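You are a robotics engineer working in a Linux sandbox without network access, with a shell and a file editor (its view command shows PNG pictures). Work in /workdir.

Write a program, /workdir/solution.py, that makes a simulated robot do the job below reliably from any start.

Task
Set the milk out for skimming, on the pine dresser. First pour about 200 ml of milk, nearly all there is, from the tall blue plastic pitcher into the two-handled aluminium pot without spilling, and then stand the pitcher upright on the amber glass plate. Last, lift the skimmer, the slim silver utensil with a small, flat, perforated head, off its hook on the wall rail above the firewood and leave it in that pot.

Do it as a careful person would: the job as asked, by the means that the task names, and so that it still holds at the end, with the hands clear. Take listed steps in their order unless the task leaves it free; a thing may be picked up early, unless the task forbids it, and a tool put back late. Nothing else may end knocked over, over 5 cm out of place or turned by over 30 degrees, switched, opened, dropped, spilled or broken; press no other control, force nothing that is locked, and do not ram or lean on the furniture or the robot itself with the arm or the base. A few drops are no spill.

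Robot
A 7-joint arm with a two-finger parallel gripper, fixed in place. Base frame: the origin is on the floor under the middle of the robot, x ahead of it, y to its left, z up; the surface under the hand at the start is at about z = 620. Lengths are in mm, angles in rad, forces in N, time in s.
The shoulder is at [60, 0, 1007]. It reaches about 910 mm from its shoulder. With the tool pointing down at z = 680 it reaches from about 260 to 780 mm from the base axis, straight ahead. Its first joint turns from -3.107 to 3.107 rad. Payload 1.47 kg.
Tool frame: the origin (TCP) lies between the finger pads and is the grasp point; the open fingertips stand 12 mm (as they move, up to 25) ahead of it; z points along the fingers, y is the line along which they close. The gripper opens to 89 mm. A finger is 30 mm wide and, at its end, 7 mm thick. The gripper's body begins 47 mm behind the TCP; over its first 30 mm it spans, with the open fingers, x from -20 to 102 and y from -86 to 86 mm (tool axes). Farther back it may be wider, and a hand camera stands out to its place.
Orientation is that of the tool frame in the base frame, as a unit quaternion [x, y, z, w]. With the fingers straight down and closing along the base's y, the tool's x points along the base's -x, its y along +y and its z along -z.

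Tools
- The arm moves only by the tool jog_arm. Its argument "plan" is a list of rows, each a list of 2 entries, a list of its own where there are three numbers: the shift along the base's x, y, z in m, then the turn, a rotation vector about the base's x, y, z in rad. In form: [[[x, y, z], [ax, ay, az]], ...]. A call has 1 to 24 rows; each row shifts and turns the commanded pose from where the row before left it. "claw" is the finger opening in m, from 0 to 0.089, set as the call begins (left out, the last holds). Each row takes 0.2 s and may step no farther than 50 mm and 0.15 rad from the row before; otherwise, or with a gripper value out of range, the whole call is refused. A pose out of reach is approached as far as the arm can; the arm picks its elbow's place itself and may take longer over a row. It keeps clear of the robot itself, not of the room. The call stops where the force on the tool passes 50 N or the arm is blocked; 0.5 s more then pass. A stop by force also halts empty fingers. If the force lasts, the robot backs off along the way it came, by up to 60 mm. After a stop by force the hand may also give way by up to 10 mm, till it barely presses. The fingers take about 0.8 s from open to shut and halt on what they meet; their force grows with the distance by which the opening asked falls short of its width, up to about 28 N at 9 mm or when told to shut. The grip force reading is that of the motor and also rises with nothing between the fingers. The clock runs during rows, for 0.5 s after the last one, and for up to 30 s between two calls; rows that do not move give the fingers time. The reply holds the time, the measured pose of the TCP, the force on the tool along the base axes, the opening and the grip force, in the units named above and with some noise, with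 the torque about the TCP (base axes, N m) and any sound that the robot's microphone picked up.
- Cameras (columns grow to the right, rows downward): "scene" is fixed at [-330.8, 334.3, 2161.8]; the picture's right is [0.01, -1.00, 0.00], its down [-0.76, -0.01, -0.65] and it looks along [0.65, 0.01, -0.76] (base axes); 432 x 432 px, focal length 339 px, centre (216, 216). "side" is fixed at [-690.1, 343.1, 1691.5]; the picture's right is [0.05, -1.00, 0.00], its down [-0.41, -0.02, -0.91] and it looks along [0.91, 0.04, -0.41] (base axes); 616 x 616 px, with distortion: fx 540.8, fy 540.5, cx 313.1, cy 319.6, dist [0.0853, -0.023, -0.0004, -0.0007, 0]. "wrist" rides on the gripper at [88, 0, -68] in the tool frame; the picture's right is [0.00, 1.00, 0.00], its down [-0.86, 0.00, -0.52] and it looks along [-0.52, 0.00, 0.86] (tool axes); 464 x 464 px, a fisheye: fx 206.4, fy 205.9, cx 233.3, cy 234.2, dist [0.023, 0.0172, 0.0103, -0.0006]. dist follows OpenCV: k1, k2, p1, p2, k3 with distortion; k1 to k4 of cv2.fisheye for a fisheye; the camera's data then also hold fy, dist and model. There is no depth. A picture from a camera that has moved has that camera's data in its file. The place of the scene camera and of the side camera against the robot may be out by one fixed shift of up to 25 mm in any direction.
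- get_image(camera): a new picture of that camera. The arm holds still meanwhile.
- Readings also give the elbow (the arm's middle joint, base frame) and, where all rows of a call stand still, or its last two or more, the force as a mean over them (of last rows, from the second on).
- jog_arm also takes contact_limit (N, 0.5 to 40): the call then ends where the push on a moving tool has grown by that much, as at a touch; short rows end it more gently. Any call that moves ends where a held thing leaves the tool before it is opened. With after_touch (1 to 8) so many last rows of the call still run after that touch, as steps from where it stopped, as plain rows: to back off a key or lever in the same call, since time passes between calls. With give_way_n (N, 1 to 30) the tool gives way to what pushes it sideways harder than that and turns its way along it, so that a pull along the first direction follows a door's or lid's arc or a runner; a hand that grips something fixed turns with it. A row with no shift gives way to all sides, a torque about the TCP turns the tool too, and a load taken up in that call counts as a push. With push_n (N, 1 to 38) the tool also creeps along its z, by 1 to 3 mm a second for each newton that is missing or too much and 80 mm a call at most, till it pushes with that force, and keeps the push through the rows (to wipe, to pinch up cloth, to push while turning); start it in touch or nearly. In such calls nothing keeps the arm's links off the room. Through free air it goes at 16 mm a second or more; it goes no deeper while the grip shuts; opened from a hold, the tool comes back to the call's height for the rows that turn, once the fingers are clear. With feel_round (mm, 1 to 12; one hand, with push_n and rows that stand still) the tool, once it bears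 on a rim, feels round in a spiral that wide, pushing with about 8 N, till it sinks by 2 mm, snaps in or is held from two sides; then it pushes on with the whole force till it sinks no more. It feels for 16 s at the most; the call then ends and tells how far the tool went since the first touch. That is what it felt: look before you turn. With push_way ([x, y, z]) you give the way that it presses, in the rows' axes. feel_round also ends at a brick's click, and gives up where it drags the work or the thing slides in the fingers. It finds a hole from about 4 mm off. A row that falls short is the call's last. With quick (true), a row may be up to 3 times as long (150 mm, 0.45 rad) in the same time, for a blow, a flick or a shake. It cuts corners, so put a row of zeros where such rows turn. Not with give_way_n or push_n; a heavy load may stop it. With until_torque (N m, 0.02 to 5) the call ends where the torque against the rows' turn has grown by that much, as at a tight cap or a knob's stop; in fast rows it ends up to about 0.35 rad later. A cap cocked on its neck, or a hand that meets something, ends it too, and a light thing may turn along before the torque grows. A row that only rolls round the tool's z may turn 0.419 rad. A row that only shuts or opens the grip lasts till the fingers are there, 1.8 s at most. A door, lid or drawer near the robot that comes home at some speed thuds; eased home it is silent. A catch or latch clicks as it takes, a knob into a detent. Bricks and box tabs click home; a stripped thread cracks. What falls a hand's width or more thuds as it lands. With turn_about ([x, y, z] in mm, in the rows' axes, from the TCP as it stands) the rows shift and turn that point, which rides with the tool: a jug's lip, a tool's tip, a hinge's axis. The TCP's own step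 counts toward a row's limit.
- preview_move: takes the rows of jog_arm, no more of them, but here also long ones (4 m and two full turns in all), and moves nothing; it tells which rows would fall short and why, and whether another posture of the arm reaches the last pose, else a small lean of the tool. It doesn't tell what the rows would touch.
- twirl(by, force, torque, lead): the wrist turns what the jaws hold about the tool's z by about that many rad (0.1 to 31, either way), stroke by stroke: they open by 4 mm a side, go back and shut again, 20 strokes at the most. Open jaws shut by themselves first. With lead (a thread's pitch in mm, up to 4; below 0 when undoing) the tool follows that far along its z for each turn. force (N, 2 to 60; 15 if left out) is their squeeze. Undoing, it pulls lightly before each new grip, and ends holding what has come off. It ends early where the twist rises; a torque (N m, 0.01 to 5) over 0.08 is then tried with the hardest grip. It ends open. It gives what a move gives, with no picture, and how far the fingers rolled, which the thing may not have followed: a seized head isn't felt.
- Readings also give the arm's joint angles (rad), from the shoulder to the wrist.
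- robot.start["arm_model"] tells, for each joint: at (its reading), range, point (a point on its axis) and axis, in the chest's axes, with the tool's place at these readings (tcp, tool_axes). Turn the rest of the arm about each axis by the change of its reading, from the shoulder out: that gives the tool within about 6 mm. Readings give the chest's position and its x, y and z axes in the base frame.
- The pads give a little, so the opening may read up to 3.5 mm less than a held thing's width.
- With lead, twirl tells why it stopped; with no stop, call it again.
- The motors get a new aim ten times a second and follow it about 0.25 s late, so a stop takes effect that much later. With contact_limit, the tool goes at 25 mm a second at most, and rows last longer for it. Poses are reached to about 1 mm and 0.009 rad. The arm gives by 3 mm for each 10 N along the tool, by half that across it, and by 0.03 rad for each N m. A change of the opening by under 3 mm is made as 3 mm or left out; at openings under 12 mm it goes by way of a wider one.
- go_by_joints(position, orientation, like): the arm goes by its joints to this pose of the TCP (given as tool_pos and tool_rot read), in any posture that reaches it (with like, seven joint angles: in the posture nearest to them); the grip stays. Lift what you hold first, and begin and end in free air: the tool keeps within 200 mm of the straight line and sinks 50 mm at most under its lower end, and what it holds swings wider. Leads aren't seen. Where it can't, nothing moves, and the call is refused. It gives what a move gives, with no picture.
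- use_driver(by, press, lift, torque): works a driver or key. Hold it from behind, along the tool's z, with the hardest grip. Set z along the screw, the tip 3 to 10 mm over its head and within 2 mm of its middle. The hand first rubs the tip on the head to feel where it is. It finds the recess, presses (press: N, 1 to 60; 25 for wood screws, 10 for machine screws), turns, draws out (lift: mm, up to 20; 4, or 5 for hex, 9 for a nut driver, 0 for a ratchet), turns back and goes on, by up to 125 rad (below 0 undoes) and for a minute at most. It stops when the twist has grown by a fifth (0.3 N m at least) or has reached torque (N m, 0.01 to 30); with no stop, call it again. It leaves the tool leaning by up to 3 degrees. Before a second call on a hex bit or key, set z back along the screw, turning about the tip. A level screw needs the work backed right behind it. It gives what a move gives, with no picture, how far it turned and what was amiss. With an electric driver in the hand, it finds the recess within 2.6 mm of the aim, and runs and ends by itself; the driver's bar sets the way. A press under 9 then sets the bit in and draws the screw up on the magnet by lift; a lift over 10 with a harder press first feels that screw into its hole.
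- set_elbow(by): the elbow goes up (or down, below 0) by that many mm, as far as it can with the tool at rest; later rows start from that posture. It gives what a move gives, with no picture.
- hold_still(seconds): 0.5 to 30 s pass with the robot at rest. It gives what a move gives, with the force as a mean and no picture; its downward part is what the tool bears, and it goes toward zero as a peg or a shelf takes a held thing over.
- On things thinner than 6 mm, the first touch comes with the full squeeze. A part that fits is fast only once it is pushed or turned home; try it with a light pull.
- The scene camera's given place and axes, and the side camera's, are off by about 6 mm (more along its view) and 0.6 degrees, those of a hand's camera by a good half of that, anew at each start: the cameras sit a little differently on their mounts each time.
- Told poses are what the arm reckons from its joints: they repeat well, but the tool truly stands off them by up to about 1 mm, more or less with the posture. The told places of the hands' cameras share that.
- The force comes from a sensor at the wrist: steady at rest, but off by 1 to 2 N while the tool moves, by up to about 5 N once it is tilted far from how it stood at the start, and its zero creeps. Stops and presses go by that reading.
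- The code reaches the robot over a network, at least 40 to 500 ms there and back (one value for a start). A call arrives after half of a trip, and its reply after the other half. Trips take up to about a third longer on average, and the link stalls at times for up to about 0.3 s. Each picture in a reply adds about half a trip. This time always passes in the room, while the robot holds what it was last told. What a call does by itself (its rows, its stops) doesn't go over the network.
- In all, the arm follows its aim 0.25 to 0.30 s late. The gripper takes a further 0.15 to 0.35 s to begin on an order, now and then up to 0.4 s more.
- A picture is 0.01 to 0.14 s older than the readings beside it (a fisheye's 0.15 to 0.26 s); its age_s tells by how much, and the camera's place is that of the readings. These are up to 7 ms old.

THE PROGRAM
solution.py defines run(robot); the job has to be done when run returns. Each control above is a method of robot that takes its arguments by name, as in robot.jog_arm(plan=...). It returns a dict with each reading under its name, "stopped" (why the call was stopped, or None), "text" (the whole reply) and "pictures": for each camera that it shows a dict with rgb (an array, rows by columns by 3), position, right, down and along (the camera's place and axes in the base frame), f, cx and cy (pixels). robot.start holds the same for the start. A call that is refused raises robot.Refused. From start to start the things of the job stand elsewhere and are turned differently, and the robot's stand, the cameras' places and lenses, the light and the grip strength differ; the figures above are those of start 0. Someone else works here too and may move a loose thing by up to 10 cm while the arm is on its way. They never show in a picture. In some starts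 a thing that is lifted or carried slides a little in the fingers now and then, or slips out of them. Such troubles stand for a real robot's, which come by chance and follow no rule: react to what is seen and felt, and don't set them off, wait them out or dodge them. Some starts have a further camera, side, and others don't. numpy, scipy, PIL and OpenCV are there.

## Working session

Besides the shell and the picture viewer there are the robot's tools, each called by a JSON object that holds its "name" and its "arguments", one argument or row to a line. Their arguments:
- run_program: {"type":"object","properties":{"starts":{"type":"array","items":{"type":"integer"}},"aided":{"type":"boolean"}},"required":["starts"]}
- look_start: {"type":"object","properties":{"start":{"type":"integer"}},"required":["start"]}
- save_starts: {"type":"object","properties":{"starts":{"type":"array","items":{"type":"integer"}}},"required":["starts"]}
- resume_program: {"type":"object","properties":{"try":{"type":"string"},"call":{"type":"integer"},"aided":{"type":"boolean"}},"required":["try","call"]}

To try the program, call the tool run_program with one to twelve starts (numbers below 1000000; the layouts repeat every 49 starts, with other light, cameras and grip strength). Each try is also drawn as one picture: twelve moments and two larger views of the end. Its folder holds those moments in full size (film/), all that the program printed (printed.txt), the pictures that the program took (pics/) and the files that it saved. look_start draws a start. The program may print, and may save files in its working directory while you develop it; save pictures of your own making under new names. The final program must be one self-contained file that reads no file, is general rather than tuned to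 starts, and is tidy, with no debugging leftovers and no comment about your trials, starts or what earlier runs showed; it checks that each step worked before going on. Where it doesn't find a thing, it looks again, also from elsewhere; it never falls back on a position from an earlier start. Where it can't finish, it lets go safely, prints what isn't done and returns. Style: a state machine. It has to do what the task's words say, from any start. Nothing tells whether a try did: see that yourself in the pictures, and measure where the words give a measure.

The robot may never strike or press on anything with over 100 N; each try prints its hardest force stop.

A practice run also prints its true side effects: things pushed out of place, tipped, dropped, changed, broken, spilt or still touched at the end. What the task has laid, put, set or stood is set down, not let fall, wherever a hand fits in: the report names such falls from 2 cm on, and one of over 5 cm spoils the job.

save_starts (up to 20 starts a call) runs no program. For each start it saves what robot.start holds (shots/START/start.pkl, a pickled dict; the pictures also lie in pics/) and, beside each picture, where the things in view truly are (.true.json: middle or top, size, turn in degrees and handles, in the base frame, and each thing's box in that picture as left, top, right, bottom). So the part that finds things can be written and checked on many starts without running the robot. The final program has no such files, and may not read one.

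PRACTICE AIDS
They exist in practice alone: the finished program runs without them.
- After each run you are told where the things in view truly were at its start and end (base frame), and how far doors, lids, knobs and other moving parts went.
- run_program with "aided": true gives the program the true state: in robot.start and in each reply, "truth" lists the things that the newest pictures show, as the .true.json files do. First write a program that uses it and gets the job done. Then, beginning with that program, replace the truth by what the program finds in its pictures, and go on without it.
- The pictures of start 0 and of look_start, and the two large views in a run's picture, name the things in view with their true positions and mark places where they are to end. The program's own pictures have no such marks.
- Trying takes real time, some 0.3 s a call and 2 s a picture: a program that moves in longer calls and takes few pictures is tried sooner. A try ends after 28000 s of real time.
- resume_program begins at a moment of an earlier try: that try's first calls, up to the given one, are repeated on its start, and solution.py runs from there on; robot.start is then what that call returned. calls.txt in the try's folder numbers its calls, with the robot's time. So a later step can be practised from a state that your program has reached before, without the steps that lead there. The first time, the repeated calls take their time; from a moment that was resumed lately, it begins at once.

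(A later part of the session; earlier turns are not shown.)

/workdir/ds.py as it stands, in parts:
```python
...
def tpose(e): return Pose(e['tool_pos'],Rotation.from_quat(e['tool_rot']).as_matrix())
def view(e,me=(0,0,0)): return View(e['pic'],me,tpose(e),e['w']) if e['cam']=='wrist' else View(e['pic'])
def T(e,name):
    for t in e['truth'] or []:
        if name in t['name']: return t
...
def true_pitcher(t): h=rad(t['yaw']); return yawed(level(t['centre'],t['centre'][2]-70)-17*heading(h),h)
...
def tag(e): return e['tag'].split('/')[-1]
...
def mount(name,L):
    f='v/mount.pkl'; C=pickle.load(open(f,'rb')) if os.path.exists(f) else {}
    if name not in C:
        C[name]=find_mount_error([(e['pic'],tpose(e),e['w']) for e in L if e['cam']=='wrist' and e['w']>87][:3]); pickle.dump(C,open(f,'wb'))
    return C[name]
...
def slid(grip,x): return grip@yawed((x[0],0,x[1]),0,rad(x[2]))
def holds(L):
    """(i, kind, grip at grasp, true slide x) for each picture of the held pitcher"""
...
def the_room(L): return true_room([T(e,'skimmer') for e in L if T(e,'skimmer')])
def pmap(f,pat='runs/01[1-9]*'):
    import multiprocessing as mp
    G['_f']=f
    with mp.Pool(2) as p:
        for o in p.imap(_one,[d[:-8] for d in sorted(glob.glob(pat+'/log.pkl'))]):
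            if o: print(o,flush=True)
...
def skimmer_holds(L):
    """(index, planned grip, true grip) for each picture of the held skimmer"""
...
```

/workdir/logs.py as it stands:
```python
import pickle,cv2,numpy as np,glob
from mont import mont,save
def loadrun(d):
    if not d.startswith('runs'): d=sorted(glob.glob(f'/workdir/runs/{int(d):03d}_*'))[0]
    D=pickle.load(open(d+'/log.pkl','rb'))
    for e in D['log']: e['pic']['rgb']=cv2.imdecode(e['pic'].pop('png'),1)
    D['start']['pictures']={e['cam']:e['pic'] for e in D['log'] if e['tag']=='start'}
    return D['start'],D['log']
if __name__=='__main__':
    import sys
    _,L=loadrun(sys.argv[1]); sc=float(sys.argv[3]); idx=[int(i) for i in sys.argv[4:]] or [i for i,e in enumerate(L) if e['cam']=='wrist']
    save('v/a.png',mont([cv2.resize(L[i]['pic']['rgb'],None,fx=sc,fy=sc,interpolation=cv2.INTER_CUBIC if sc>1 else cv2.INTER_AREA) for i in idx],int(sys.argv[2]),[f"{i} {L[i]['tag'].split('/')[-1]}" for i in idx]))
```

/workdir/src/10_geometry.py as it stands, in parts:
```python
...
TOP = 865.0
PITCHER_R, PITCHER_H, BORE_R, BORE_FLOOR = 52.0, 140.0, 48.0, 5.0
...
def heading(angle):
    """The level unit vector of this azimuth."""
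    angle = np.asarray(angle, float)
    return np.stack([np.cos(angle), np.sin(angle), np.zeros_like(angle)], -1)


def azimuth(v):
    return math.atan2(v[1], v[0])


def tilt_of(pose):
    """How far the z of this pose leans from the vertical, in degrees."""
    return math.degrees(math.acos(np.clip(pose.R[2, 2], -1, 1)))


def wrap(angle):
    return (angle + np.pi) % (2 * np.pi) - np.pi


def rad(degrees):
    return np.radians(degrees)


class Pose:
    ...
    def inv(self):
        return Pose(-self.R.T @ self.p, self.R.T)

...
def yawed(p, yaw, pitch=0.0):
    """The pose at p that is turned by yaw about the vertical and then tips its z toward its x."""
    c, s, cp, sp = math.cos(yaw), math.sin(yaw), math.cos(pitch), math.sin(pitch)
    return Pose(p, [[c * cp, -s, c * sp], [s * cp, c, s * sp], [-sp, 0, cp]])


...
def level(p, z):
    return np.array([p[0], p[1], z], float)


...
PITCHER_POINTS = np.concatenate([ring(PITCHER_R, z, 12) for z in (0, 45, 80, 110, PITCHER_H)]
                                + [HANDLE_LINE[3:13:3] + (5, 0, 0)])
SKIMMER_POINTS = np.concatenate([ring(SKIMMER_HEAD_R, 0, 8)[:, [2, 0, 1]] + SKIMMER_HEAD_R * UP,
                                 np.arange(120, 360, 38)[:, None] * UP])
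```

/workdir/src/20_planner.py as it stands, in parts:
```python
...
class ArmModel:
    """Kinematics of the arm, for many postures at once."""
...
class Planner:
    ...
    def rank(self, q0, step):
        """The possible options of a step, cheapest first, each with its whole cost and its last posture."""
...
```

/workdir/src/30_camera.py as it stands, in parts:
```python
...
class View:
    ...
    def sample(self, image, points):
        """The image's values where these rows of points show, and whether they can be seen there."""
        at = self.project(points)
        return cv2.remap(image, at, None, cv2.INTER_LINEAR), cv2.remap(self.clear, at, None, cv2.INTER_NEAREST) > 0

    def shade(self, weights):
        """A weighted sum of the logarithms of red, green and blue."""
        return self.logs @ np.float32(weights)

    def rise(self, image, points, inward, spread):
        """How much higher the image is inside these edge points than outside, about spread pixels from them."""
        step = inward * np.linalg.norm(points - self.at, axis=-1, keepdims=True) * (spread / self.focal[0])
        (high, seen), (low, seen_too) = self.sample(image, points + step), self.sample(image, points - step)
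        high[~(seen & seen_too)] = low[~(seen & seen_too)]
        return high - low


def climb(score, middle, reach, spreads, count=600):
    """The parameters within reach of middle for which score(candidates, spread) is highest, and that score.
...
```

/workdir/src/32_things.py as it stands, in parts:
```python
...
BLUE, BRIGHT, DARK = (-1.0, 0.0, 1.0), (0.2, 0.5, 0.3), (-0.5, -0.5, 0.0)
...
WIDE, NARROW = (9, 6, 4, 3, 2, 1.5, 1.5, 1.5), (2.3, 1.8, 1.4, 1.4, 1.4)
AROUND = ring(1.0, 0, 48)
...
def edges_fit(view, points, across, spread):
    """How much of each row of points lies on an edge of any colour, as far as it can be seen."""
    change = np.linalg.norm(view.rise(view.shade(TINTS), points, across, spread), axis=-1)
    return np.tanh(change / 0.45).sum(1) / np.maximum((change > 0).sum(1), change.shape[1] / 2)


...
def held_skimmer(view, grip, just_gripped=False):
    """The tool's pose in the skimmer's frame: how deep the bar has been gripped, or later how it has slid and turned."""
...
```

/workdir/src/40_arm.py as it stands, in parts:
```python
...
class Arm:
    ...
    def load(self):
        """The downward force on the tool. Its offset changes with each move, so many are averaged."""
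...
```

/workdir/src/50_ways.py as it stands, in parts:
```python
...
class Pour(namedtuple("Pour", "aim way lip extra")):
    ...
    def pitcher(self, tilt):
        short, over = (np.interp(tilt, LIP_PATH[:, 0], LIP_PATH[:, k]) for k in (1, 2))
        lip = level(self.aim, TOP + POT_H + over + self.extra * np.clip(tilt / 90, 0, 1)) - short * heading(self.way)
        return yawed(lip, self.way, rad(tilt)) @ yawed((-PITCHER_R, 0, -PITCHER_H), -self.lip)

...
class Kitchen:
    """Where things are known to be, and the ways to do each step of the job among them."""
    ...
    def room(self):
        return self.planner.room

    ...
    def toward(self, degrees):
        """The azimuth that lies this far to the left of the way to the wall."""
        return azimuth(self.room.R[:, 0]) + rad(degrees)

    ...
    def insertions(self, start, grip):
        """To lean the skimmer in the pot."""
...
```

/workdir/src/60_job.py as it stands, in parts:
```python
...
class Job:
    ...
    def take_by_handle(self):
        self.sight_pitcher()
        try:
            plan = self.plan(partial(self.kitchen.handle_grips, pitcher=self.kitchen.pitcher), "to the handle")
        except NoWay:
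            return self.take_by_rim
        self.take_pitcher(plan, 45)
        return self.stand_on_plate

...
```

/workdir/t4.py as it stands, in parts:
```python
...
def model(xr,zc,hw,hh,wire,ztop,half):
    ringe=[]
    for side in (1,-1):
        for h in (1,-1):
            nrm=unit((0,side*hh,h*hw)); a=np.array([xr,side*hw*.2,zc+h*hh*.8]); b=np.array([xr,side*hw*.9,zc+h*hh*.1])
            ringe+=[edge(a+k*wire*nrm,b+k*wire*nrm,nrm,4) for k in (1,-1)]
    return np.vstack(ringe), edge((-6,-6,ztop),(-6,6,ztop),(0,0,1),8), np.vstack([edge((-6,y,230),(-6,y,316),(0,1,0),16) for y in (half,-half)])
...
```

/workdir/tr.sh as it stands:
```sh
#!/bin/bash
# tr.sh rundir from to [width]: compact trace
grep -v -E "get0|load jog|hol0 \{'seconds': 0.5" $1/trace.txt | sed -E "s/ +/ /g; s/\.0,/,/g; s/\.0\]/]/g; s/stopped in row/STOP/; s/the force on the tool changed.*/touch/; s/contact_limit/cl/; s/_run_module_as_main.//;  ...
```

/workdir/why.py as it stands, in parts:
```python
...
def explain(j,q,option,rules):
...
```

View /workdir/v/a.png

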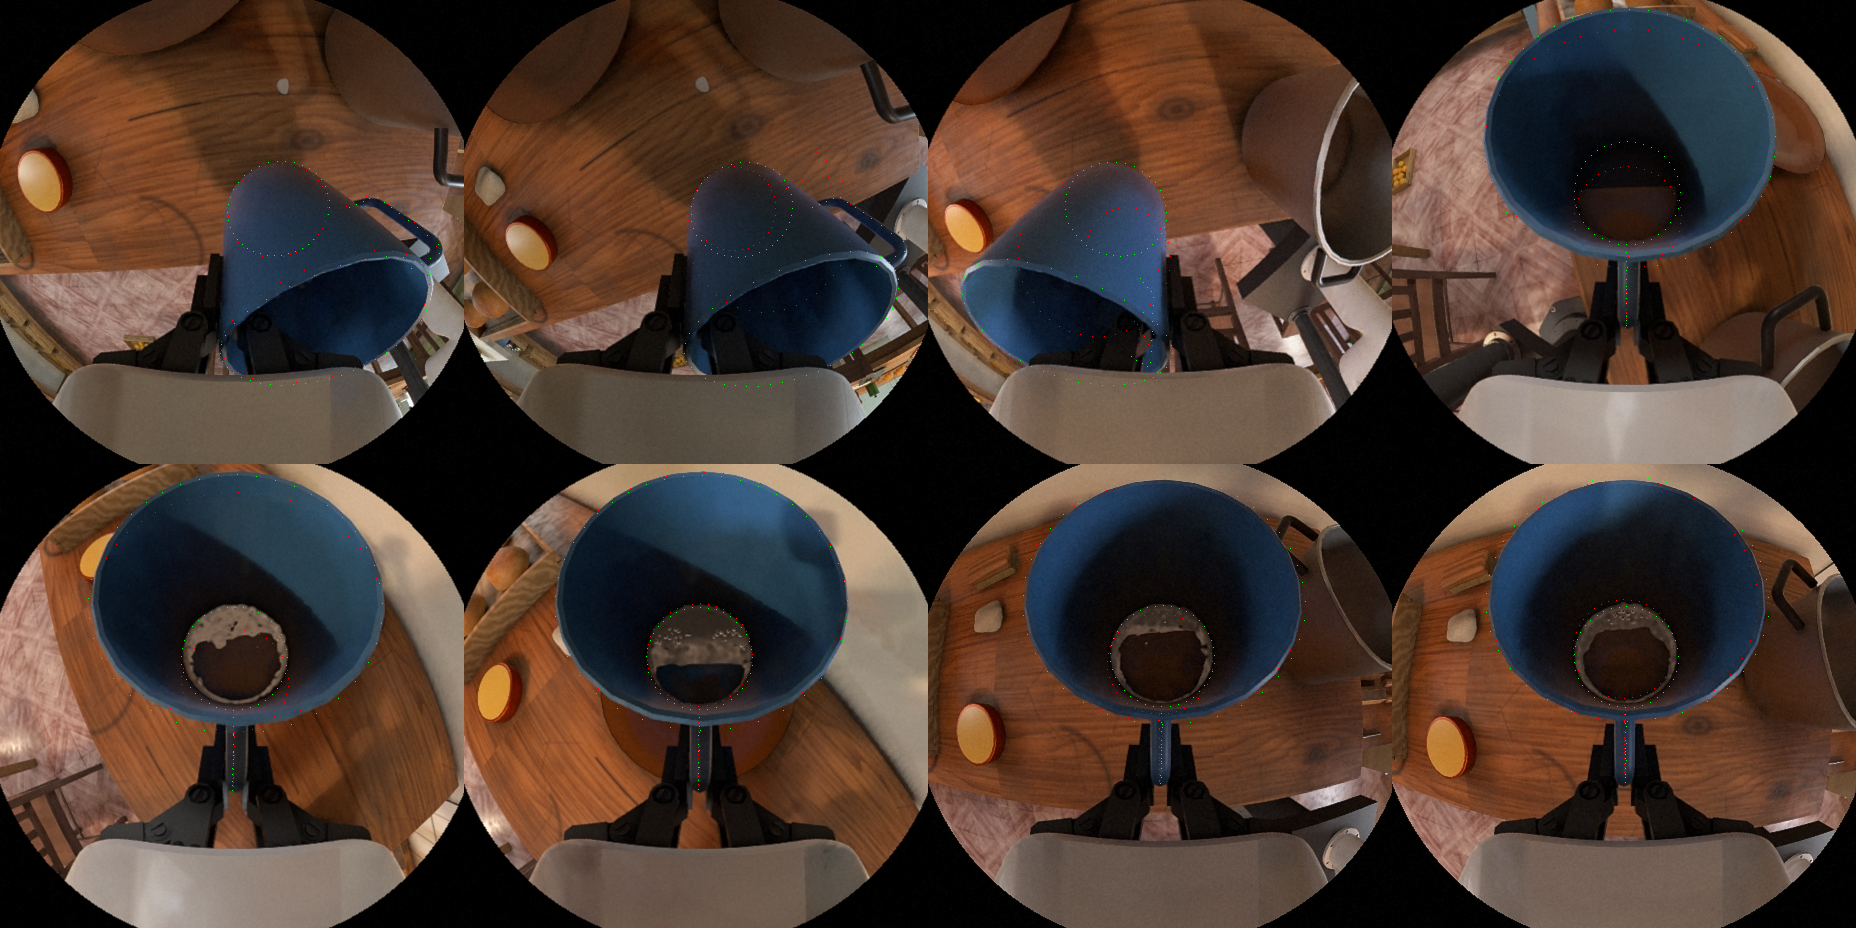

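```bash
cd /workdir; ./tr.sh runs/018_start120 112 200 150 | grep -v "milk boiler\|amber" | sed -E 's/stand_on_plate/sop/' | head -70
```

```text
112 t172 take_by_handle/sight_pitcher jog15 {'claw': 0.089} p[ 573. 179. 1150.] w88.8 g0.1 F[-0.4, 0, -0.1] 
115 t176 take_by_handle/take_pitcher jog8 {'claw': 0.045} p[ 494. 221. 1013.] w45.1 g0.0 F[-0.4, 0.4, 0.1] 
118 t181 take_pitcher/grasp jog7 {'cl': 6} p[528. 213. 958.] w45.1 g0.1 F[-0.3, 0.2, 0.1] 
119 t184 grasp/set_opening jog6 {'claw': 0.0} p[528. 213. 958.] w8.0 g28.5 F[-0.4, 0.23, 0.04] 
120 t185 sop/carry jog2 p[529. 212. 999.] w8.0 g6.0 F[-0.5, -0.4, -0.4] 
 pit [583, 199, 938] yaw 168.0 tilt 3 z [864, 1013]
123 t189 put_down jog5 p[ 524. 214. 1033.] w8.0 g27.7 F[-0.45, 0.16, -1.24] 
 pit [581, 201, 975] yaw 168.0 tilt 1 z [903, 1047]
124 t190 set_down/lower jog1 p[ 525. 213. 1031.] w8.0 g28.0 F[-0.6, 0, -1.4] 
 pit [582, 200, 972] yaw 168.0 tilt 1 z [900, 1044]
125 t194 set_down/lower jog21 {'cl': 2.5} p[525. 213. 993.] w8.0 g28.3 F[-0.5, 0.1, -1] STOP 18: touch
 pit [582, 201, 935] yaw 168.0 tilt 0 z [865, 1006]
126 t197 release/set_opening jog6 {'claw': 0.04} p[525. 213. 993.] w40.3 g0.1 F[-0.42, 0.1, -0.12] 
127 t198 set_down/release jog6 p[ 486. 221. 1052.] w40.3 g0.0 F[-0.4, 0.2, -0.3] 
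128 t202 survey jog13 {'claw': 0.089} p[ 592. 257. 1200.] w88.8 g0.0 F[0.1, -0.2, 0.3] 
131 t205 survey jog4 {'claw': 0.089} p[ 556. 110. 1200.] w88.8 g0.1 F[-0.3, 0.2, 0] 
134 t213 take_by_handle/sight_pitcher jog9 {'claw': 0.089} p[ 566. 186. 1150.] w88.8 g0.1 F[0.3, 0, -0.1] 
137 t217 take_by_handle/take_pitcher jog8 {'claw': 0.045} p[ 485. 226. 1013.] w44.8 g0.1 F[-0.3, 0, -0.1] 
140 t222 take_pitcher/grasp jog7 {'cl': 6} p[518. 218. 958.] w44.8 g0.1 F[-0.6, 0, -0.2] 
141 t224 grasp/set_opening jog6 {'claw': 0.0} p[518. 218. 958.] w8.0 g27.6 F[-0.39, 0.05, 0.19] 
 pit [583, 202, 935] yaw 166.0 tilt 0 z [865, 1005]
142 t226 sop/carry jog2 p[517. 218. 999.] w8.0 g22.4 F[-0.6, -0.2, 0.2] 
 pit [574, 205, 935] yaw 167.0 tilt 0 z [865, 1006]
145 t229 put_down jog4 p[ 540. 208. 1043.] w8.0 g27.7 F[-0.2, 0.3, -1.1] 
 pit [594, 196, 977] yaw 167.0 tilt 3 z [903, 1050]
146 t230 set_down/lower jog1 p[ 538. 209. 1038.] w8.0 g28.0 F[-0.1, 0, -1.4] 
 pit [592, 197, 972] yaw 167.0 tilt 3 z [898, 1046]
147 t234 set_down/lower jog20 {'cl': 2.5} p[ 538. 210. 1003.] w8.0 g27.6 F[-0.4, 0.1, -0.5] STOP 17: touch
 pit [593, 197, 937] yaw 167.0 tilt 2 z [865, 1010]
148 t237 release/set_opening jog6 {'claw': 0.04} p[ 538. 210. 1003.] w40.3 g0.0 F[-0.39, 0.06, -0.03] 
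 pit [595, 196, 935] yaw 168.0 tilt 0 z [865, 1005]
149 t238 set_down/release jog6 p[ 505. 216. 1063.] w40.3 g0.0 F[-0.4, 0.1, 0] 
150 t241 survey jog6 {'claw': 0.089} p[ 593. 259. 1200.] w88.8 g0.0 F[-0.4, 0, -0.2] 
153 t245 survey jog13 {'claw': 0.089} p[ 559. 110. 1200.] w88.8 g0.1 F[-0.5, 0.1, 0.7] 
156 t254 take_by_handle/sight_pitcher jog13 {'claw': 0.089} p[ 576. 183. 1150.] w88.8 g0.1 F[-0.3, 0, 0.2] 
159 t258 take_by_handle/take_pitcher jog8 {'claw': 0.045} p[ 496. 221. 1013.] w45.1 g0.1 F[-0.5, -0.3, 0.1] 
162 t262 take_pitcher/grasp jog7 {'cl': 6} p[530. 214. 958.] w45.1 g0.1 F[-0.3, 0, 0] 
163 t263 grasp/settle jog1 p[529. 213. 957.] w45.1 g0.0 F[-0.4, -0.1, 0.1] 
164 t266 grasp/set_opening jog6 {'claw': 0.0} p[529. 213. 958.] w8.0 g27.7 F[-0.42, 0.11, 0.31] 
165 t267 sop/carry jog2 p[530. 213. 998.] w8.0 g11.8 F[-0.6, 0.3, -0.4] 
 pit [586, 200, 936] yaw 167.0 tilt 1 z [865, 1008]
168 t270 sop/carry jog2 p[ 529. 212. 1037.] w8.0 g27.9 F[-0.4, -0.2, -1] 
 pit [585, 199, 975] yaw 167.0 tilt 1 z [904, 1047]
171 t272 sop/carry jog2 p[ 568. 202. 1037.] w8.0 g28.2 F[0.1, -0.2, -1.7] 
 pit [624, 184, 976] yaw 162.0 tilt 1 z [904, 1047]
174 t275 sop/carry jog2 p[ 607. 192. 1037.] w8.0 g28.2 F[-0.2, 0, -1.3] 
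 pit [661, 169, 975] yaw 157.0 tilt 1 z [904, 1047]
177 t278 sop/carry jog1 p[ 598. 195. 1029.] w8.0 g27.6 F[-0.4, 0, -1.6] 
 pit [656, 170, 972] yaw 156.0 tilt 4 z [898, 1046]
180 t280 sop/carry jog2 p[ 637. 180. 1029.] w8.0 g28.1 F[-0.2, 0.1, -1.1] 
 pit [694, 154, 972] yaw 155.0 tilt 4 z [898, 1047]
183 t283 sop/carry jog1 p[ 646. 176. 1037.] w8.0 g27.8 F[-0.2, -0.3, -1.6] 
 pit [698, 151, 976] yaw 155.0 tilt 1 z [905, 1047]
186 t287 sop/carry jog2 p[ 682. 162. 1039.] w8.0 g27.9 F[-0.2, 0, -1.2] 
 pit [733, 136, 977] yaw 153.0 tilt 1 z [906, 1048]
189 t289 sop/carry jog2 p[ 717. 148. 1037.] w8.0 g28.3 F[-0.4, 0.1, -1.2] 
 pit [768, 120, 975] yaw 152.0 tilt 1 z [904, 1046]
192 t292 sop/carry jog2 p[ 753. 134. 1038.] w8.0 g27.6 F[-0.6, 0, -1.4] 
 pit [800, 107, 972] yaw 150.0 tilt 6 z [895, 1048]
195 t295 sop/carry jog2 p[ 739. 143. 1034.] w8.0 g28.1 F[-0.3, 0.1, -1.4] 
 pit [793, 112, 974] yaw 151.0 tilt 2 z [902, 1046]
198 t298 sop/carry jog1 p[ 756. 130. 1033.] w8.0 g27.7 F[-0.5, -0.1, -1.6] 
 pit [810, 99, 974] yaw 150.0 tilt 2 z [902, 1046]
```

```bash
cd /workdir; ./tr.sh runs/018_start171 125 160 150 | grep -v "milk boiler\|amber" | sed -E 's/stand_on_plate/sop/' | head -30; echo; ./tr.sh runs/018_start195 236 275 170 | grep -v "milk boiler\|amber"
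```

```text
125 t198 release/set_opening jog6 {'claw': 0.04} p[623. 167. 982.] w40.1 g0.0 F[-0.14, -0.05, -0.05] 
126 t200 set_down/release jog6 p[ 615. 164. 1052.] w40.1 g0.1 F[-0.2, 0.1, -0.6] 
127 t202 take_by_handle/sight_pitcher jog4 {'claw': 0.089} p[ 602. 113. 1151.] w88.7 g0.1 F[0, -0.2, -0.2] 
130 t205 take_by_handle/sight_pitcher jog2 {'claw': 0.089} p[ 602. 113. 1200.] w88.7 g0.2 F[0, 0.1, -0.1] 
133 t210 release/set_opening jog6 {'claw': 0.04} p[ 602. 113. 1200.] w40.5 g0.1 F[-0.03, 0.02, -0.07] 
134 t213 recover jog6 {'cl': 8} p[ 566. 106. 1260.] w40.5 g0.0 F[-0.1, 0, 0.3] 
135 t216 survey jog12 {'claw': 0.089} p[ 512. 110. 1200.] w88.7 g0.0 F[0, 0.1, 0] 
138 t220 survey jog8 {'claw': 0.089} p[ 480. -39. 1200.] w88.7 g0.0 F[-0.1, 0, 0] 
141 t228 take_by_handle/sight_pitcher jog6 {'claw': 0.089} p[ 604. 117. 1150.] w88.7 g0.1 F[-0.2, 0.2, -0.1] 
144 t232 take_by_handle/take_pitcher jog8 {'claw': 0.045} p[ 512. 155. 1001.] w45.2 g0.1 F[-0.2, 0, -0.3] 
147 t237 take_pitcher/grasp jog7 {'cl': 6} p[560. 142. 958.] w45.2 g0.1 F[-0.2, 0.1, -0.1] 
148 t238 grasp/settle jog1 p[560. 144. 959.] w45.2 g0.1 F[-0.3, 0.2, 0.1] 
149 t241 grasp/set_opening jog6 {'claw': 0.0} p[560. 144. 959.] w8.0 g27.9 F[-0.18, 0.1, 0.01] 
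150 t242 sop/carry jog2 p[560. 145. 997.] w8.0 g27.2 F[-0.2, 0.5, -0.9] 
 pit [616, 129, 939] yaw 166.0 tilt 4 z [864, 1014]
153 t247 put_down jog8 p[ 599. 142. 1031.] w8.0 g28.1 F[0, -0.2, -2] 
 pit [658, 127, 976] yaw 166.0 tilt 1 z [905, 1047]
154 t248 set_down/lower jog1 p[ 598. 141. 1027.] w8.0 g27.6 F[-0.1, 0, -1.6] 
 pit [657, 125, 972] yaw 165.0 tilt 0 z [901, 1042]
155 t252 set_down/lower jog20 {'cl': 2.5} p[600. 141. 990.] w8.0 g27.8 F[-0.1, -0.1, 0.5] STOP 17: touch
 pit [659, 126, 935] yaw 166.0 tilt 0 z [865, 1005]
156 t254 release/set_opening jog6 {'claw': 0.04} p[600. 141. 990.] w40.5 g0.1 F[-0.11, 0.08, 0.02] 
157 t256 set_down/release jog6 p[ 546. 154. 1035.] w40.5 g0.0 F[-0.4, 0.2, 0] 
158 t259 survey jog8 {'claw': 0.089} p[ 513. 109. 1200.] w88.7 g0.1 F[0.1, -0.1, -0.5] 

236 t400 unhook jog9 {'cl': 6} p[ 708. 32. 1464.] w18.7 g28.0 F[-2.4, 1.2, 1.8] 
 skimmer [713, 35, 1455] yaw -46.0 tilt 8 z [1279, 1630]
239 t406 bring_skimmer/carry jog12 p[ 526. 171. 1379.] w18.7 g27.8 F[-1.8, -0.5, 1.6] 
 skimmer [528, 174, 1369] yaw -13.0 tilt 17 z [1196, 1541]
242 t412 bring_skimmer/carry jog12 p[ 342. 310. 1294.] w18.7 g28.0 F[-1.2, -0.8, 0.9] 
 skimmer [342, 313, 1283] yaw 21.0 tilt 26 z [1121, 1446]
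245 t420 bring_skimmer/hang_back jog23 p[ 708. 32. 1455.] w18.7 g27.4 F[-2.8, 1.7, 1.8] 
 skimmer [713, 35, 1447] yaw -46.0 tilt 3 z [1270, 1624]
246 t426 bring_skimmer/hang_back jog24 {'cl': 8} p[ 779. 103. 1467.] w18.7 g28.4 F[-2.5, 1.1, 1.9] 
 skimmer [783, 106, 1458] yaw -46.0 tilt 8 z [1282, 1635]
247 t429 bring_skimmer/hang_back jog10 {'cl': 8} p[ 812. 137. 1450.] w18.4 g27.6 F[-2.4, 1, 1.9] 
 skimmer [818, 141, 1443] yaw -49.0 tilt 6 z [1266, 1619]
248 t432 bring_skimmer/hang_back jog10 {'cl': 2.5} p[ 812. 137. 1425.] w18.4 g28.1 F[-2.5, 1.5, 2] 
 skimmer [818, 141, 1417] yaw -49.0 tilt 6 z [1241, 1594]
249 t438 bring_skimmer/hang_back jog24 {'cl': 8} p[ 716. 40. 1451.] w18.4 g27.8 F[-2.5, 1.2, 1.7] 
 skimmer [721, 44, 1442] yaw -49.0 tilt 2 z [1265, 1619]
250 t439 bring_skimmer/hang_back jog2 {'cl': 8} p[ 708. 33. 1454.] w18.4 g27.5 F[-2.3, 1.1, 1.8] 
 skimmer [713, 36, 1445] yaw -49.0 tilt 2 z [1268, 1622]
251 t440 recover jog1 {'cl': 8} p[ 708. 33. 1454.] w18.4 g27.9 F[-2.34, 1.26, 1.8] 
256 t450 bring_skimmer/hang_back jog24 {'cl': 8} p[ 777. 102. 1468.] w18.4 g27.9 F[-2.2, 1.1, 1.5] 
 skimmer [782, 105, 1459] yaw -49.0 tilt 6 z [1283, 1636]
257 t453 bring_skimmer/hang_back jog10 {'cl': 8} p[ 811. 137. 1450.] w18.0 g27.7 F[-2.6, 1.5, 2] 
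 skimmer [817, 141, 1443] yaw -51.0 tilt 7 z [1267, 1619]
258 t456 bring_skimmer/hang_back jog10 {'cl': 2.5} p[ 812. 137. 1426.] w18.0 g28.3 F[-2.5, 1.5, 1.8] 
 skimmer [818, 141, 1419] yaw -51.0 tilt 6 z [1243, 1595]
259 t462 bring_skimmer/hang_back jog24 {'cl': 8} p[ 715. 40. 1452.] w18.0 g28.0 F[-2.3, 1.3, 2] 
 skimmer [721, 43, 1444] yaw -51.0 tilt 1 z [1267, 1621]
260 t464 bring_skimmer/hang_back jog2 {'cl': 8} p[ 707. 32. 1455.] w18.0 g27.9 F[-2.3, 1.2, 1.7] 
 skimmer [713, 35, 1446] yaw -51.0 tilt 2 z [1269, 1623]
261 t464 recover jog1 {'cl': 8} p[ 707. 33. 1455.] w18.0 g27.9 F[-2.19, 1.2, 1.93] 
266 t474 bring_skimmer/hang_back jog24 {'cl': 8} p[ 778. 103. 1468.] w18.0 g28.1 F[-2.5, 1.2, 2.1] 
 skimmer [783, 105, 1459] yaw -51.0 tilt 6 z [1282, 1636]
267 t477 bring_skimmer/hang_back jog10 {'cl': 8} p[ 812. 136. 1450.] w18.0 g28.1 F[-2.5, 1.6, 2.6] 
 skimmer [818, 140, 1442] yaw -52.0 tilt 7 z [1266, 1618]
268 t480 bring_skimmer/hang_back jog10 {'cl': 2.5} p[ 812. 136. 1425.] w18.0 g27.9 F[-2, 1.4, 2.2] 
 skimmer [817, 140, 1417] yaw -52.0 tilt 7 z [1242, 1593]
269 t487 bring_skimmer/hang_back jog24 {'cl': 8} p[ 711. 35. 1454.] w18.0 g28.0 F[-2.4, 1.3, 2.1] 
 skimmer [716, 38, 1445] yaw -52.0 tilt 1 z [1268, 1623]
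270 t488 bring_skimmer/hang_back jog1 {'cl': 8} p[ 707. 31. 1456.] w18.0 g27.6 F[-2.4, 1.4, 2.3] 
 skimmer [712, 34, 1447] yaw -52.0 tilt 2 z [1270, 1624]
271 t489 recover jog1 {'cl': 8} p[ 707. 31. 1456.] w18.0 g27.8 F[-2.39, 1.33, 1.93] 
```

```bash
cd /workdir; cat > t7.py <<'E'
from ds import *
def f(n,L,me):
    H=skimmer_holds(L); out=[]
    if not H: return
    planned=H[0][1]; j=[i for i,e in enumerate(L) if tag(e)=='take_skimmer' and e['cam']=='wrist' and 9<e['w']<24]
    g=held_skimmer(view(L[j[0]],me),planned,True) if j else planned
    d=lambda a,b:(a.inv()@b)
    out.append('cal %s'%(g.p-planned.p))
    for i,_,x,P in H[:5]:
        s=held_skimmer(view(L[i],me),g); sh=np.linalg.norm(s.inv()(SKIMMER_POINTS)-g.inv()(SKIMMER_POINTS),axis=1).max()
        m=s@g.inv(); ang=np.degrees(Rotation.from_matrix(m.R).as_rotvec()[1]); dz=(s((0,0,8))-g((0,0,8)))[2]
        out.append(f"{i}: true {x[0]:.0f},{x[1]:.0f} seen {dz:.0f},{ang:.0f} ({sh:.0f})")
    return ' | '.join(out)
pmap(f,'runs/018*')
E
time python t7.py
```

```text
018/120 cal [ 2.7 -1.3  1.8] | 61: true 6,3 seen 7,-4 (17) | 62: true 9,0 seen 9,-2 (12) | 63: true 8,0 seen 9,-2 (12) | 64: true 8,1 seen -11,-3 (18) | 65: true 8,1 seen -13,-4 (22)
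018/149 cal [1.6 0.6 2.7] | 48: true 1,-0 seen 1,0 (2) | 49: true 0,0 seen 0,0 (1) | 50: true 1,-1 seen -0,-0 (2) | 51: true 1,0 seen -1,-1 (4) | 52: true 0,0 seen -3,-1 (6)
018/167 cal [-4.   0.2  0.9] | 39: true 1,0 seen -0,-0 (1) | 40: true 10,-4 seen 10,1 (11) | 41: true 10,-3 seen 10,3 (15) | 42: true 12,-6 seen 10,2 (12) | 43: true 11,-6 seen 10,3 (16)
018/171 cal [-6.5 -1.7 -0.5] | 56: true -1,1 seen -0,-0 (2) | 57: true 5,0 seen 6,1 (7) | 58: true 8,-2 seen 10,2 (12) | 59: true 11,-5 seen 10,2 (13) | 60: true 11,-5 seen 10,1 (11)
018/173 cal [0.2 0.1 1.5] | 48: true -1,-0 seen 0,-0 (1) | 49: true -1,0 seen 1,-0 (3) | 50: true -1,-0 seen -2,-1 (5) | 51: true -1,0 seen -1,-1 (4) | 52: true -1,0 seen -1,-1 (3)
018/175 cal [4.  0.1 2.9] | 52: true -1,-0 seen -0,-0 (1) | 53: true -0,-0 seen -0,0 (1) | 54: true 0,0 seen -0,-0 (2) | 55: true 0,0 seen -3,-2 (8) | 56: true 0,-0 seen -2,-1 (3)
018/178 cal [-1.3 -1.6  2.5] | 41: true 0,0 seen 0,0 (1) | 42: true 1,0 seen 1,0 (2) | 43: true -0,-0 seen 1,0 (2) | 44: true 0,0 seen -2,-1 (5) | 45: true 0,-0 seen -1,-1 (5)
018/181 cal [-7.3 -0.4 -0.8] | 43: true -0,0 seen 0,0 (1) | 44: true 1,-0 seen 2,1 (4) | 45: true 0,0 seen 2,1 (5) | 46: true 0,0 seen -2,-1 (5) | 47: true 0,0 seen -1,0 (2)
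018/183 cal [-8.  -2.  -2.9] | 61: true -0,-0 seen 0,-0 (2) | 62: true -0,0 seen 3,1 (5) | 63: true -1,0 seen -1,-0 (3) | 64: true -1,0 seen -1,0 (2) | 65: true -0,0 seen 0,0 (2)
018/186 cal [-0.1 -0.4  2.3] | 43: true -0,0 seen 0,0 (1) | 44: true -0,-0 seen 0,-0 (1) | 45: true -1,-0 seen -2,-1 (4) | 46: true -1,-0 seen -1,0 (3) | 47: true -1,-0 seen -1,0 (3)
018/195 cal [ 0.1 -0.   1.2] | 65: true -0,-0 seen 0,0 (1) | 66: true 0,-1 seen 0,0 (1) | 67: true 1,-1 seen -10,-5 (18)
real	0m22.550s
user	0m40.294s
sys	0m1.354s
```

```bash
cd /workdir; cat why.py | head -30; cat > t9.py <<'E'
from ds import *
for f in ('src/40_arm.py','src/50_ways.py'): exec(compile(open(f).read(),f,'exec'),G); exec(compile(open(f).read(),f,'exec'),globals())
s,L=loadrun('runs/018_start195'); me=mount('018/195',L)
K=Kitchen(ArmModel(s)); K.planner.room=the_room(L[:62])
last=lambda n:[T(e,n) for e in L[:68] if T(e,n)][-1]
K.pitcher=true_pitcher(last('pitcher')); t=last('boiler'); K.pot=yawed(level(t['centre'],TOP),rad(t['yaw'])); K.plate=level(last('amber')['centre'],TOP)
print('pot',K.room.inv()(K.pot.p),'shoulder',K.room.inv()(K.model.shoulder), 'pit',K.room.inv()(K.pitcher.p))
H=skimmer_holds(L); planned=H[0][1]; print(planned.p,np.degrees(np.arccos(-planned.R[2,2])))
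g=held_skimmer(view(L[64],me),planned,True); g2=held_skimmer(view(L[67],me),g)
for i in (65,66,67):
  for name,grip in (('ok',g),('false',g2)):
    R=K.planner.rank(np.array(L[i]['q']),K.insertions(tpose(L[i]),grip))
    print(i,name,np.round(L[i]['q'],1),len(R),[(round(o.cost),round(tilt_of(o.info)),round(np.degrees(wrap(azimuth(o.info.R[:,2])-K.toward(0)))),len(o.legs[0])) for o,q in R[:6]])
E
python t9.py
```

```text
"""why.py layout what-substring : explains the costs of one planning step"""
from mock import *
import collections
NAMES=['elbow','upper','wrist','wristA','wristB','fore90','fore180','fore270']
def explain(j,q,option,rules):
    out=[]; q=(q if option.posture is None else option.posture)[None].copy(); P=j.kitchen.planner
    for li,(leg,r) in enumerate(zip(option.legs,rules)):
        p,R=densify(leg,30.,.1); worst=(1e9,''); lw=(1e9,''); sl=(9,0); miss=0; sp=0
        for k in range(1,len(p)):
            old=q
            for _ in range(4): q,off=P.model.step_toward(q,p[k:k+1],R[k:k+1])
            sp=max(sp,np.abs(q-old).max()); miss=max(miss,off[0]); c,rr=P.model.balls(q,r.balls)
            obs=[(f'box{FURNITURE.index(b)}',lambda x,b=b:box_distance(P.room.inv()(x),b)) for b in r.boxes]+[(f'drum{d.outer:.0f}',lambda x,d=d:drum_distance(x,d)) for d in r.drums+MAST]
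            for name,f in obs:
                g=f(c[0])-rr; i=g.argmin(); worst=min(worst,(g[i],f'{name}/{NAMES[i] if i<8 else "hand%d"%(i-8)}'))
                if r.load is not None: lw=min(lw,(f(p[k]+r.load@R[k].T).min(),name))
            t=np.minimum(q-P.model.limits[:,0],P.model.limits[:,1]-q)[0]; sl=min(sl,(t.min(),t.argmin()+1))
            if worst[0]<5 or lw[0]<4 or sl[0]<.04 or miss>1.5:
                return out,f'leg{li} '+(worst[1] if worst[0]<5 else 'load '+lw[1] if lw[0]<4 else f'joint{sl[1]}' if sl[0]<.04 else 'reach')
        out.append(f'leg{li}: {worst[1]} {worst[0]:.0f} load {min(lw[0],99):.0f} j{sl[1]} {sl[0]:.2f} v{sp:.2f}')
    return out,None
def report(j,q,st,ind=''):
    o,r=st.options,st.rules; P=j.kitchen.planner; I=j.kitchen.room.inv()
    rk=P.rank(q,st); print(ind,len(o),'options',len(rk),'ok; q',q)
    sub=[o[i] for i in np.random.RandomState(0).permutation(len(o))[:40]]
    print(ind,collections.Counter(explain(j,q,x,r)[1] for x in sub).most_common(5))
    b=P.best(q,st) if st.sequel else None
    for x,qe in ([z for z in rk if z[0].legs is b.legs] if b else rk)[:1]:
        print(ind,'best %.1f'%x.cost,x.posture,explain(j,q,x,r)[0],'end',I(x.legs[-1][-1].p).round(),np.degrees(azimuth(I.R@x.legs[-1][-1].R[:,2])).round())
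        if st.sequel: report(j,qe,st.sequel(x),ind+'    ')
pot [157.3  88.1 865. ] shoulder [-230.9  -82.4 1007. ] pit [346.7 409.9 869. ]
[ -7.8   0.  184.1] 104.00000000000001
65 ok [ 0.8  0.2 -1.1  1.3  1.7  0.9 -1.4] 60 [(8, 34, 90, 3), (8, 34, 105, 3), (8, 34, 75, 3), (8, 34, 90, 4), (8, 34, 105, 4), (8, 34, 75, 4)]
65 false [ 0.8  0.2 -1.1  1.3  1.7  0.9 -1.4] 0 []
66 ok [ 1.  -0.5 -0.7  1.9  1.2  0.9 -1.6] 66 [(8, 34, 90, 3), (8, 34, 75, 3), (8, 34, 105, 3), (8, 34, 90, 4), (8, 34, 75, 4), (8, 34, 60, 3)]
66 false [ 1.  -0.5 -0.7  1.9  1.2  0.9 -1.6] 0 []
67 ok [ 1.1 -0.6 -0.5  2.1  1.1  1.1 -1.6] 63 [(8, 34, 90, 3), (8, 34, 75, 3), (8, 34, 105, 3), (8, 34, 60, 3), (8, 34, 90, 4), (8, 34, 75, 4)]
67 false [ 1.1 -0.6 -0.5  2.1  1.1  1.1 -1.6] 0 []
```

```bash
cd /workdir; cat >> t9.py <<'E'
import collections
src=open('why.py').read(); exec(src[src.index('NAMES='):src.index('def report')])
class J: kitchen=K
for name,grip in (('ok',g),('false',g2)):
    st=K.insertions(tpose(L[67]),grip); ex=[explain(J,np.array(L[67]['q']),o,st.rules) for o in st.options[::3]]
    print(name,collections.Counter(e[1] for e in ex).most_common(6),[e[0] for e in ex if not e[1]][:2])
E
python t9.py | tail -2
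```

```text
67 ok [ 1.1 -0.6 -0.5  2.1  1.1  1.1 -1.6] 63 [(8, 34, 90, 3), (8, 34, 75, 3), (8, 34, 105, 3), (8, 34, 60, 3), (8, 34, 90, 4), (8, 34, 75, 4)]
67 false [ 1.1 -0.6 -0.5  2.1  1.1  1.1 -1.6] 0 []Traceback (most recent call last):
  File "/workdir/t9.py", line 18, in <module>
    st=K.insertions(tpose(L[67]),grip); ex=[explain(J,np.array(L[67]['q']),o,st.rules) for o in st.options[::3]]
                                            ~~~~~~~^^^^^^^^^^^^^^^^^^^^^^^^^^^^^^^^^^^
  File "<string>", line 13, in explain
    return umr_minimum(a, axis, None, out, keepdims, initial, where)
ValueError: zero-size array to reduction operation minimum which has no identity
```

```bash
cd /workdir; sed -i 's/if r.load is not None:/if len(r.load):/' why.py; python t9.py | tail -2
```

```text
ok [(None, 21), ('leg1 joint7', 11), ('leg0 joint7', 8), ('leg2 drum75/hand7', 5), ('leg0 joint5', 4), ('leg0 load box2', 1)] [['leg0: box2/hand1 55 load 45 j4 0.76 v0.07', 'leg1: drum75/hand7 24 load 17 j4 0.59 v0.11', 'leg2: drum75/hand7 12 load 99 j4 0.40 v0.12'], ['leg0: box2/hand3 60 load 61 j4 0.99 v0.06', 'leg1: drum75/hand7 24 load 17 j4 0.78 v0.08', 'leg2: drum75/hand7 12 load 99 j4 0.77 v0.07']]
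false [('leg0 joint5', 18), ('leg0 joint7', 18), ('leg2 drum75/hand7', 10), ('leg1 joint7', 3), ('leg0 drum12/fore90', 1)] []
```

```bash
cd /workdir; cat > t7.py <<'E'
from ds import *
TOLL,FLOOR,PRIOR=map(float,sys.argv[1:4])
def pitcher_fit(view, feet, spread, axes=np.eye(3)[None], toll=0.0):
    eye = ((view.at - feet)[:, None] @ axes)[:, 0]
    facing = eye @ AROUND.T > PITCHER_R
    graze = np.arccos(np.minimum(1, PITCHER_R / np.hypot(eye[:, :1], eye[:, 1:2])))
    sides = heading(np.arctan2(eye[:, 1:2], eye[:, :1]) + graze * np.repeat([1, -1], 10))
    outward = np.concatenate([AROUND + 0 * feet[:, None], sides], 1) @ axes.transpose(0, 2, 1)
    heights = np.hstack([~facing, np.tile(np.linspace(0.1, 0.9, 10), (len(feet), 2))])[..., None]
    foot, up, mouth = feet[:, None], PITCHER_H * axes[:, None, :, 2], outward[:, :len(AROUND)]
    pts=foot + PITCHER_R * outward + heights * up
    outline = view.rise(np.clip(view.shade(BLUE), -0.45, 0.35), pts, -outward, spread)
    near_rim = view.rise(view.shade(BRIGHT), foot + (PITCHER_R - 4.5) * mouth + up, mouth, spread) * facing
    return (np.tanh(outline / 0.45).sum(1) + np.tanh(near_rim / 0.35).sum(1) - toll*(view.sample(view.clear,pts)[1].sum(1)+(near_rim!=0).sum(1))) / outline.shape[1]
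def held(view, grip, just=False):
    held = grip.inv()
    def score(s, spread):
        back = Rotation.from_rotvec(-rad(s[:, 3:]) * (0, 1, 0)).as_matrix()
        feet, axes = view.tool((back @ (held.p - s[:, :3])[..., None])[..., 0]), view.tool.R @ back @ held.R
        fit = pitcher_fit(view, feet, spread, axes, TOLL)
        if FLOOR and math.hypot(*grip.p[:2])>PITCHER_R+12:
            out=AROUND[::2]@axes.transpose(0,2,1)
            fit=fit+FLOOR*edges_fit(view, feet[:,None]+BORE_R*out+7*axes[:,None,:,2], out, spread)
        return fit - PRIOR*np.tanh(np.linalg.norm(s*(1,1,1,2),axis=1)/25)*(not just)
    if just: s, fit = climb(score, np.zeros(4), np.array([7.0,4,7,.1]), WIDE[2:])
    else: s, fit = climb(score, np.array([0.0,0, -12.0, 0.0]), np.array([40.0, 0.5,32.0, 32.0]), WIDE)
    return grip @ yawed(s[:3], 0, rad(s[3])), fit
def f(n,L,me):
    out=[]; last=None; R=[]
    for i,kind,grip,x,P in holds(L):
        v=view(L[i],me)
        if grip is not last:
            last=grip; ref=slid(grip,x); g,_=held(v,ref,True); cur=g; off=ref.inv()@g; x0=x; continue
        s,fit=held(v,cur)
        true=slid(grip,x)@off
        D=lambda a,b:np.linalg.norm(a.inv()(PITCHER_POINTS)-b.inv()(PITCHER_POINTS),axis=1).max()
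        R.append((n,i,kind,D(s,true),D(s,cur),D(true,cur),fit))
        if D(s,cur)>10: cur=s
    pickle.dump(R,open('v/hp_%s.pkl'%n.replace('/','_'),'wb'))
for p in glob.glob('v/hp_*'): os.remove(p)
pmap(f,sys.argv[4])
R=[r for p in glob.glob('v/hp_*') for r in pickle.load(open(p,'rb'))]
for k in('rim','handle'):
    A=np.array([r[3:] for r in R if r[2]==k]); print(k,len(A),'err pct',np.percentile(A[:,0],[50,90,99,100]),'fit',['%.2f'%q for q in np.percentile(A[:,3],[0,1,10,50])])
print(' '.join(f"{r[0]}:{r[1]}{r[2][0]} e{r[3]:.0f} s{r[4]:.0f} t{r[5]:.0f};" for r in sorted(R) if r[3]>13))
E
time python t7.py 0 0 0 'runs/018*'; python t7.py 0.3 0.2 0.05 'runs/018*'
```

```text
rim 163 err pct [  3.2   7.4 128.7 139.7] fit ['0.26', '0.26', '0.36', '0.46']
handle 98 err pct [ 2.8  5.1 25.2 27. ] fit ['0.32', '0.32', '0.40', '0.68']
018/120:28r e14 s7 t11; 018/120:29r e13 s6 t11; 018/120:46h e14 s1 t13; 018/120:47h e14 s0 t13; 018/149:36h e21 s22 t1; 018/149:40h e22 s25 t4; 018/149:41h e23 s1 t22; 018/178:15r e16 s3 t16; 018/186:23r e75 s77 t4; 018/186:24r e115 s53 t74; 018/186:25r e125 s11 t118; 018/186:26r e135 s16 t123; 018/186:27r e140 s8 t136; 018/195:36h e27 s26 t1; 018/195:42h e25 s24 t2; 018/195:43h e25 s1 t25; 018/195:44h e25 s1 t25;
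rim 163 err pct [ 3.4  7.6 12.9 16.1] fit ['0.06', '0.07', '0.13', '0.23']
handle 98 err pct [ 2.6  5.  14.5 25.8] fit ['0.09', '0.24', '0.29', '0.46']
018/120:22r e13 s5 t11; 018/120:46h e14 s1 t13; 018/120:47h e14 s1 t13; 018/178:15r e16 s3 t16; 018/195:36h e26 s25 t1;
real	1m6.015s
user	1m52.428s
sys	0m3.802s
```

```bash
cd /workdir; time python t7.py 0.3 0.2 0.1 'runs/01[23568]*'; python t7.py 0.15 0.2 0.1 'runs/01[23568]*'
```

```text
rim 759 err pct [ 3.   5.8 12.1 16.1] fit ['-0.02', '0.06', '0.14', '0.23']
handle 274 err pct [ 2.6  4.2 11.8 13.9] fit ['0.20', '0.26', '0.34', '0.45']
016/120:12r e15 s15 t1; 016/120:13r e15 s2 t16; 018/120:22r e13 s5 t11; 018/120:46h e14 s1 t13; 018/120:47h e14 s1 t13; 018/178:15r e16 s3 t16;
rim 759 err pct [ 3.   5.7 11.8 16.2] fit ['0.08', '0.18', '0.25', '0.34']
handle 274 err pct [ 2.6  4.3 11.7 14.2] fit ['0.34', '0.40', '0.47', '0.60']
016/120:12r e15 s15 t1; 016/120:13r e15 s1 t16; 018/120:28r e15 s8 t11; 018/120:29r e14 s7 t11; 018/120:46h e14 s1 t13; 018/120:47h e14 s1 t13; 018/178:15r e16 s3 t16;
real	4m14.166s
user	7m53.722s
sys	0m12.306s
```

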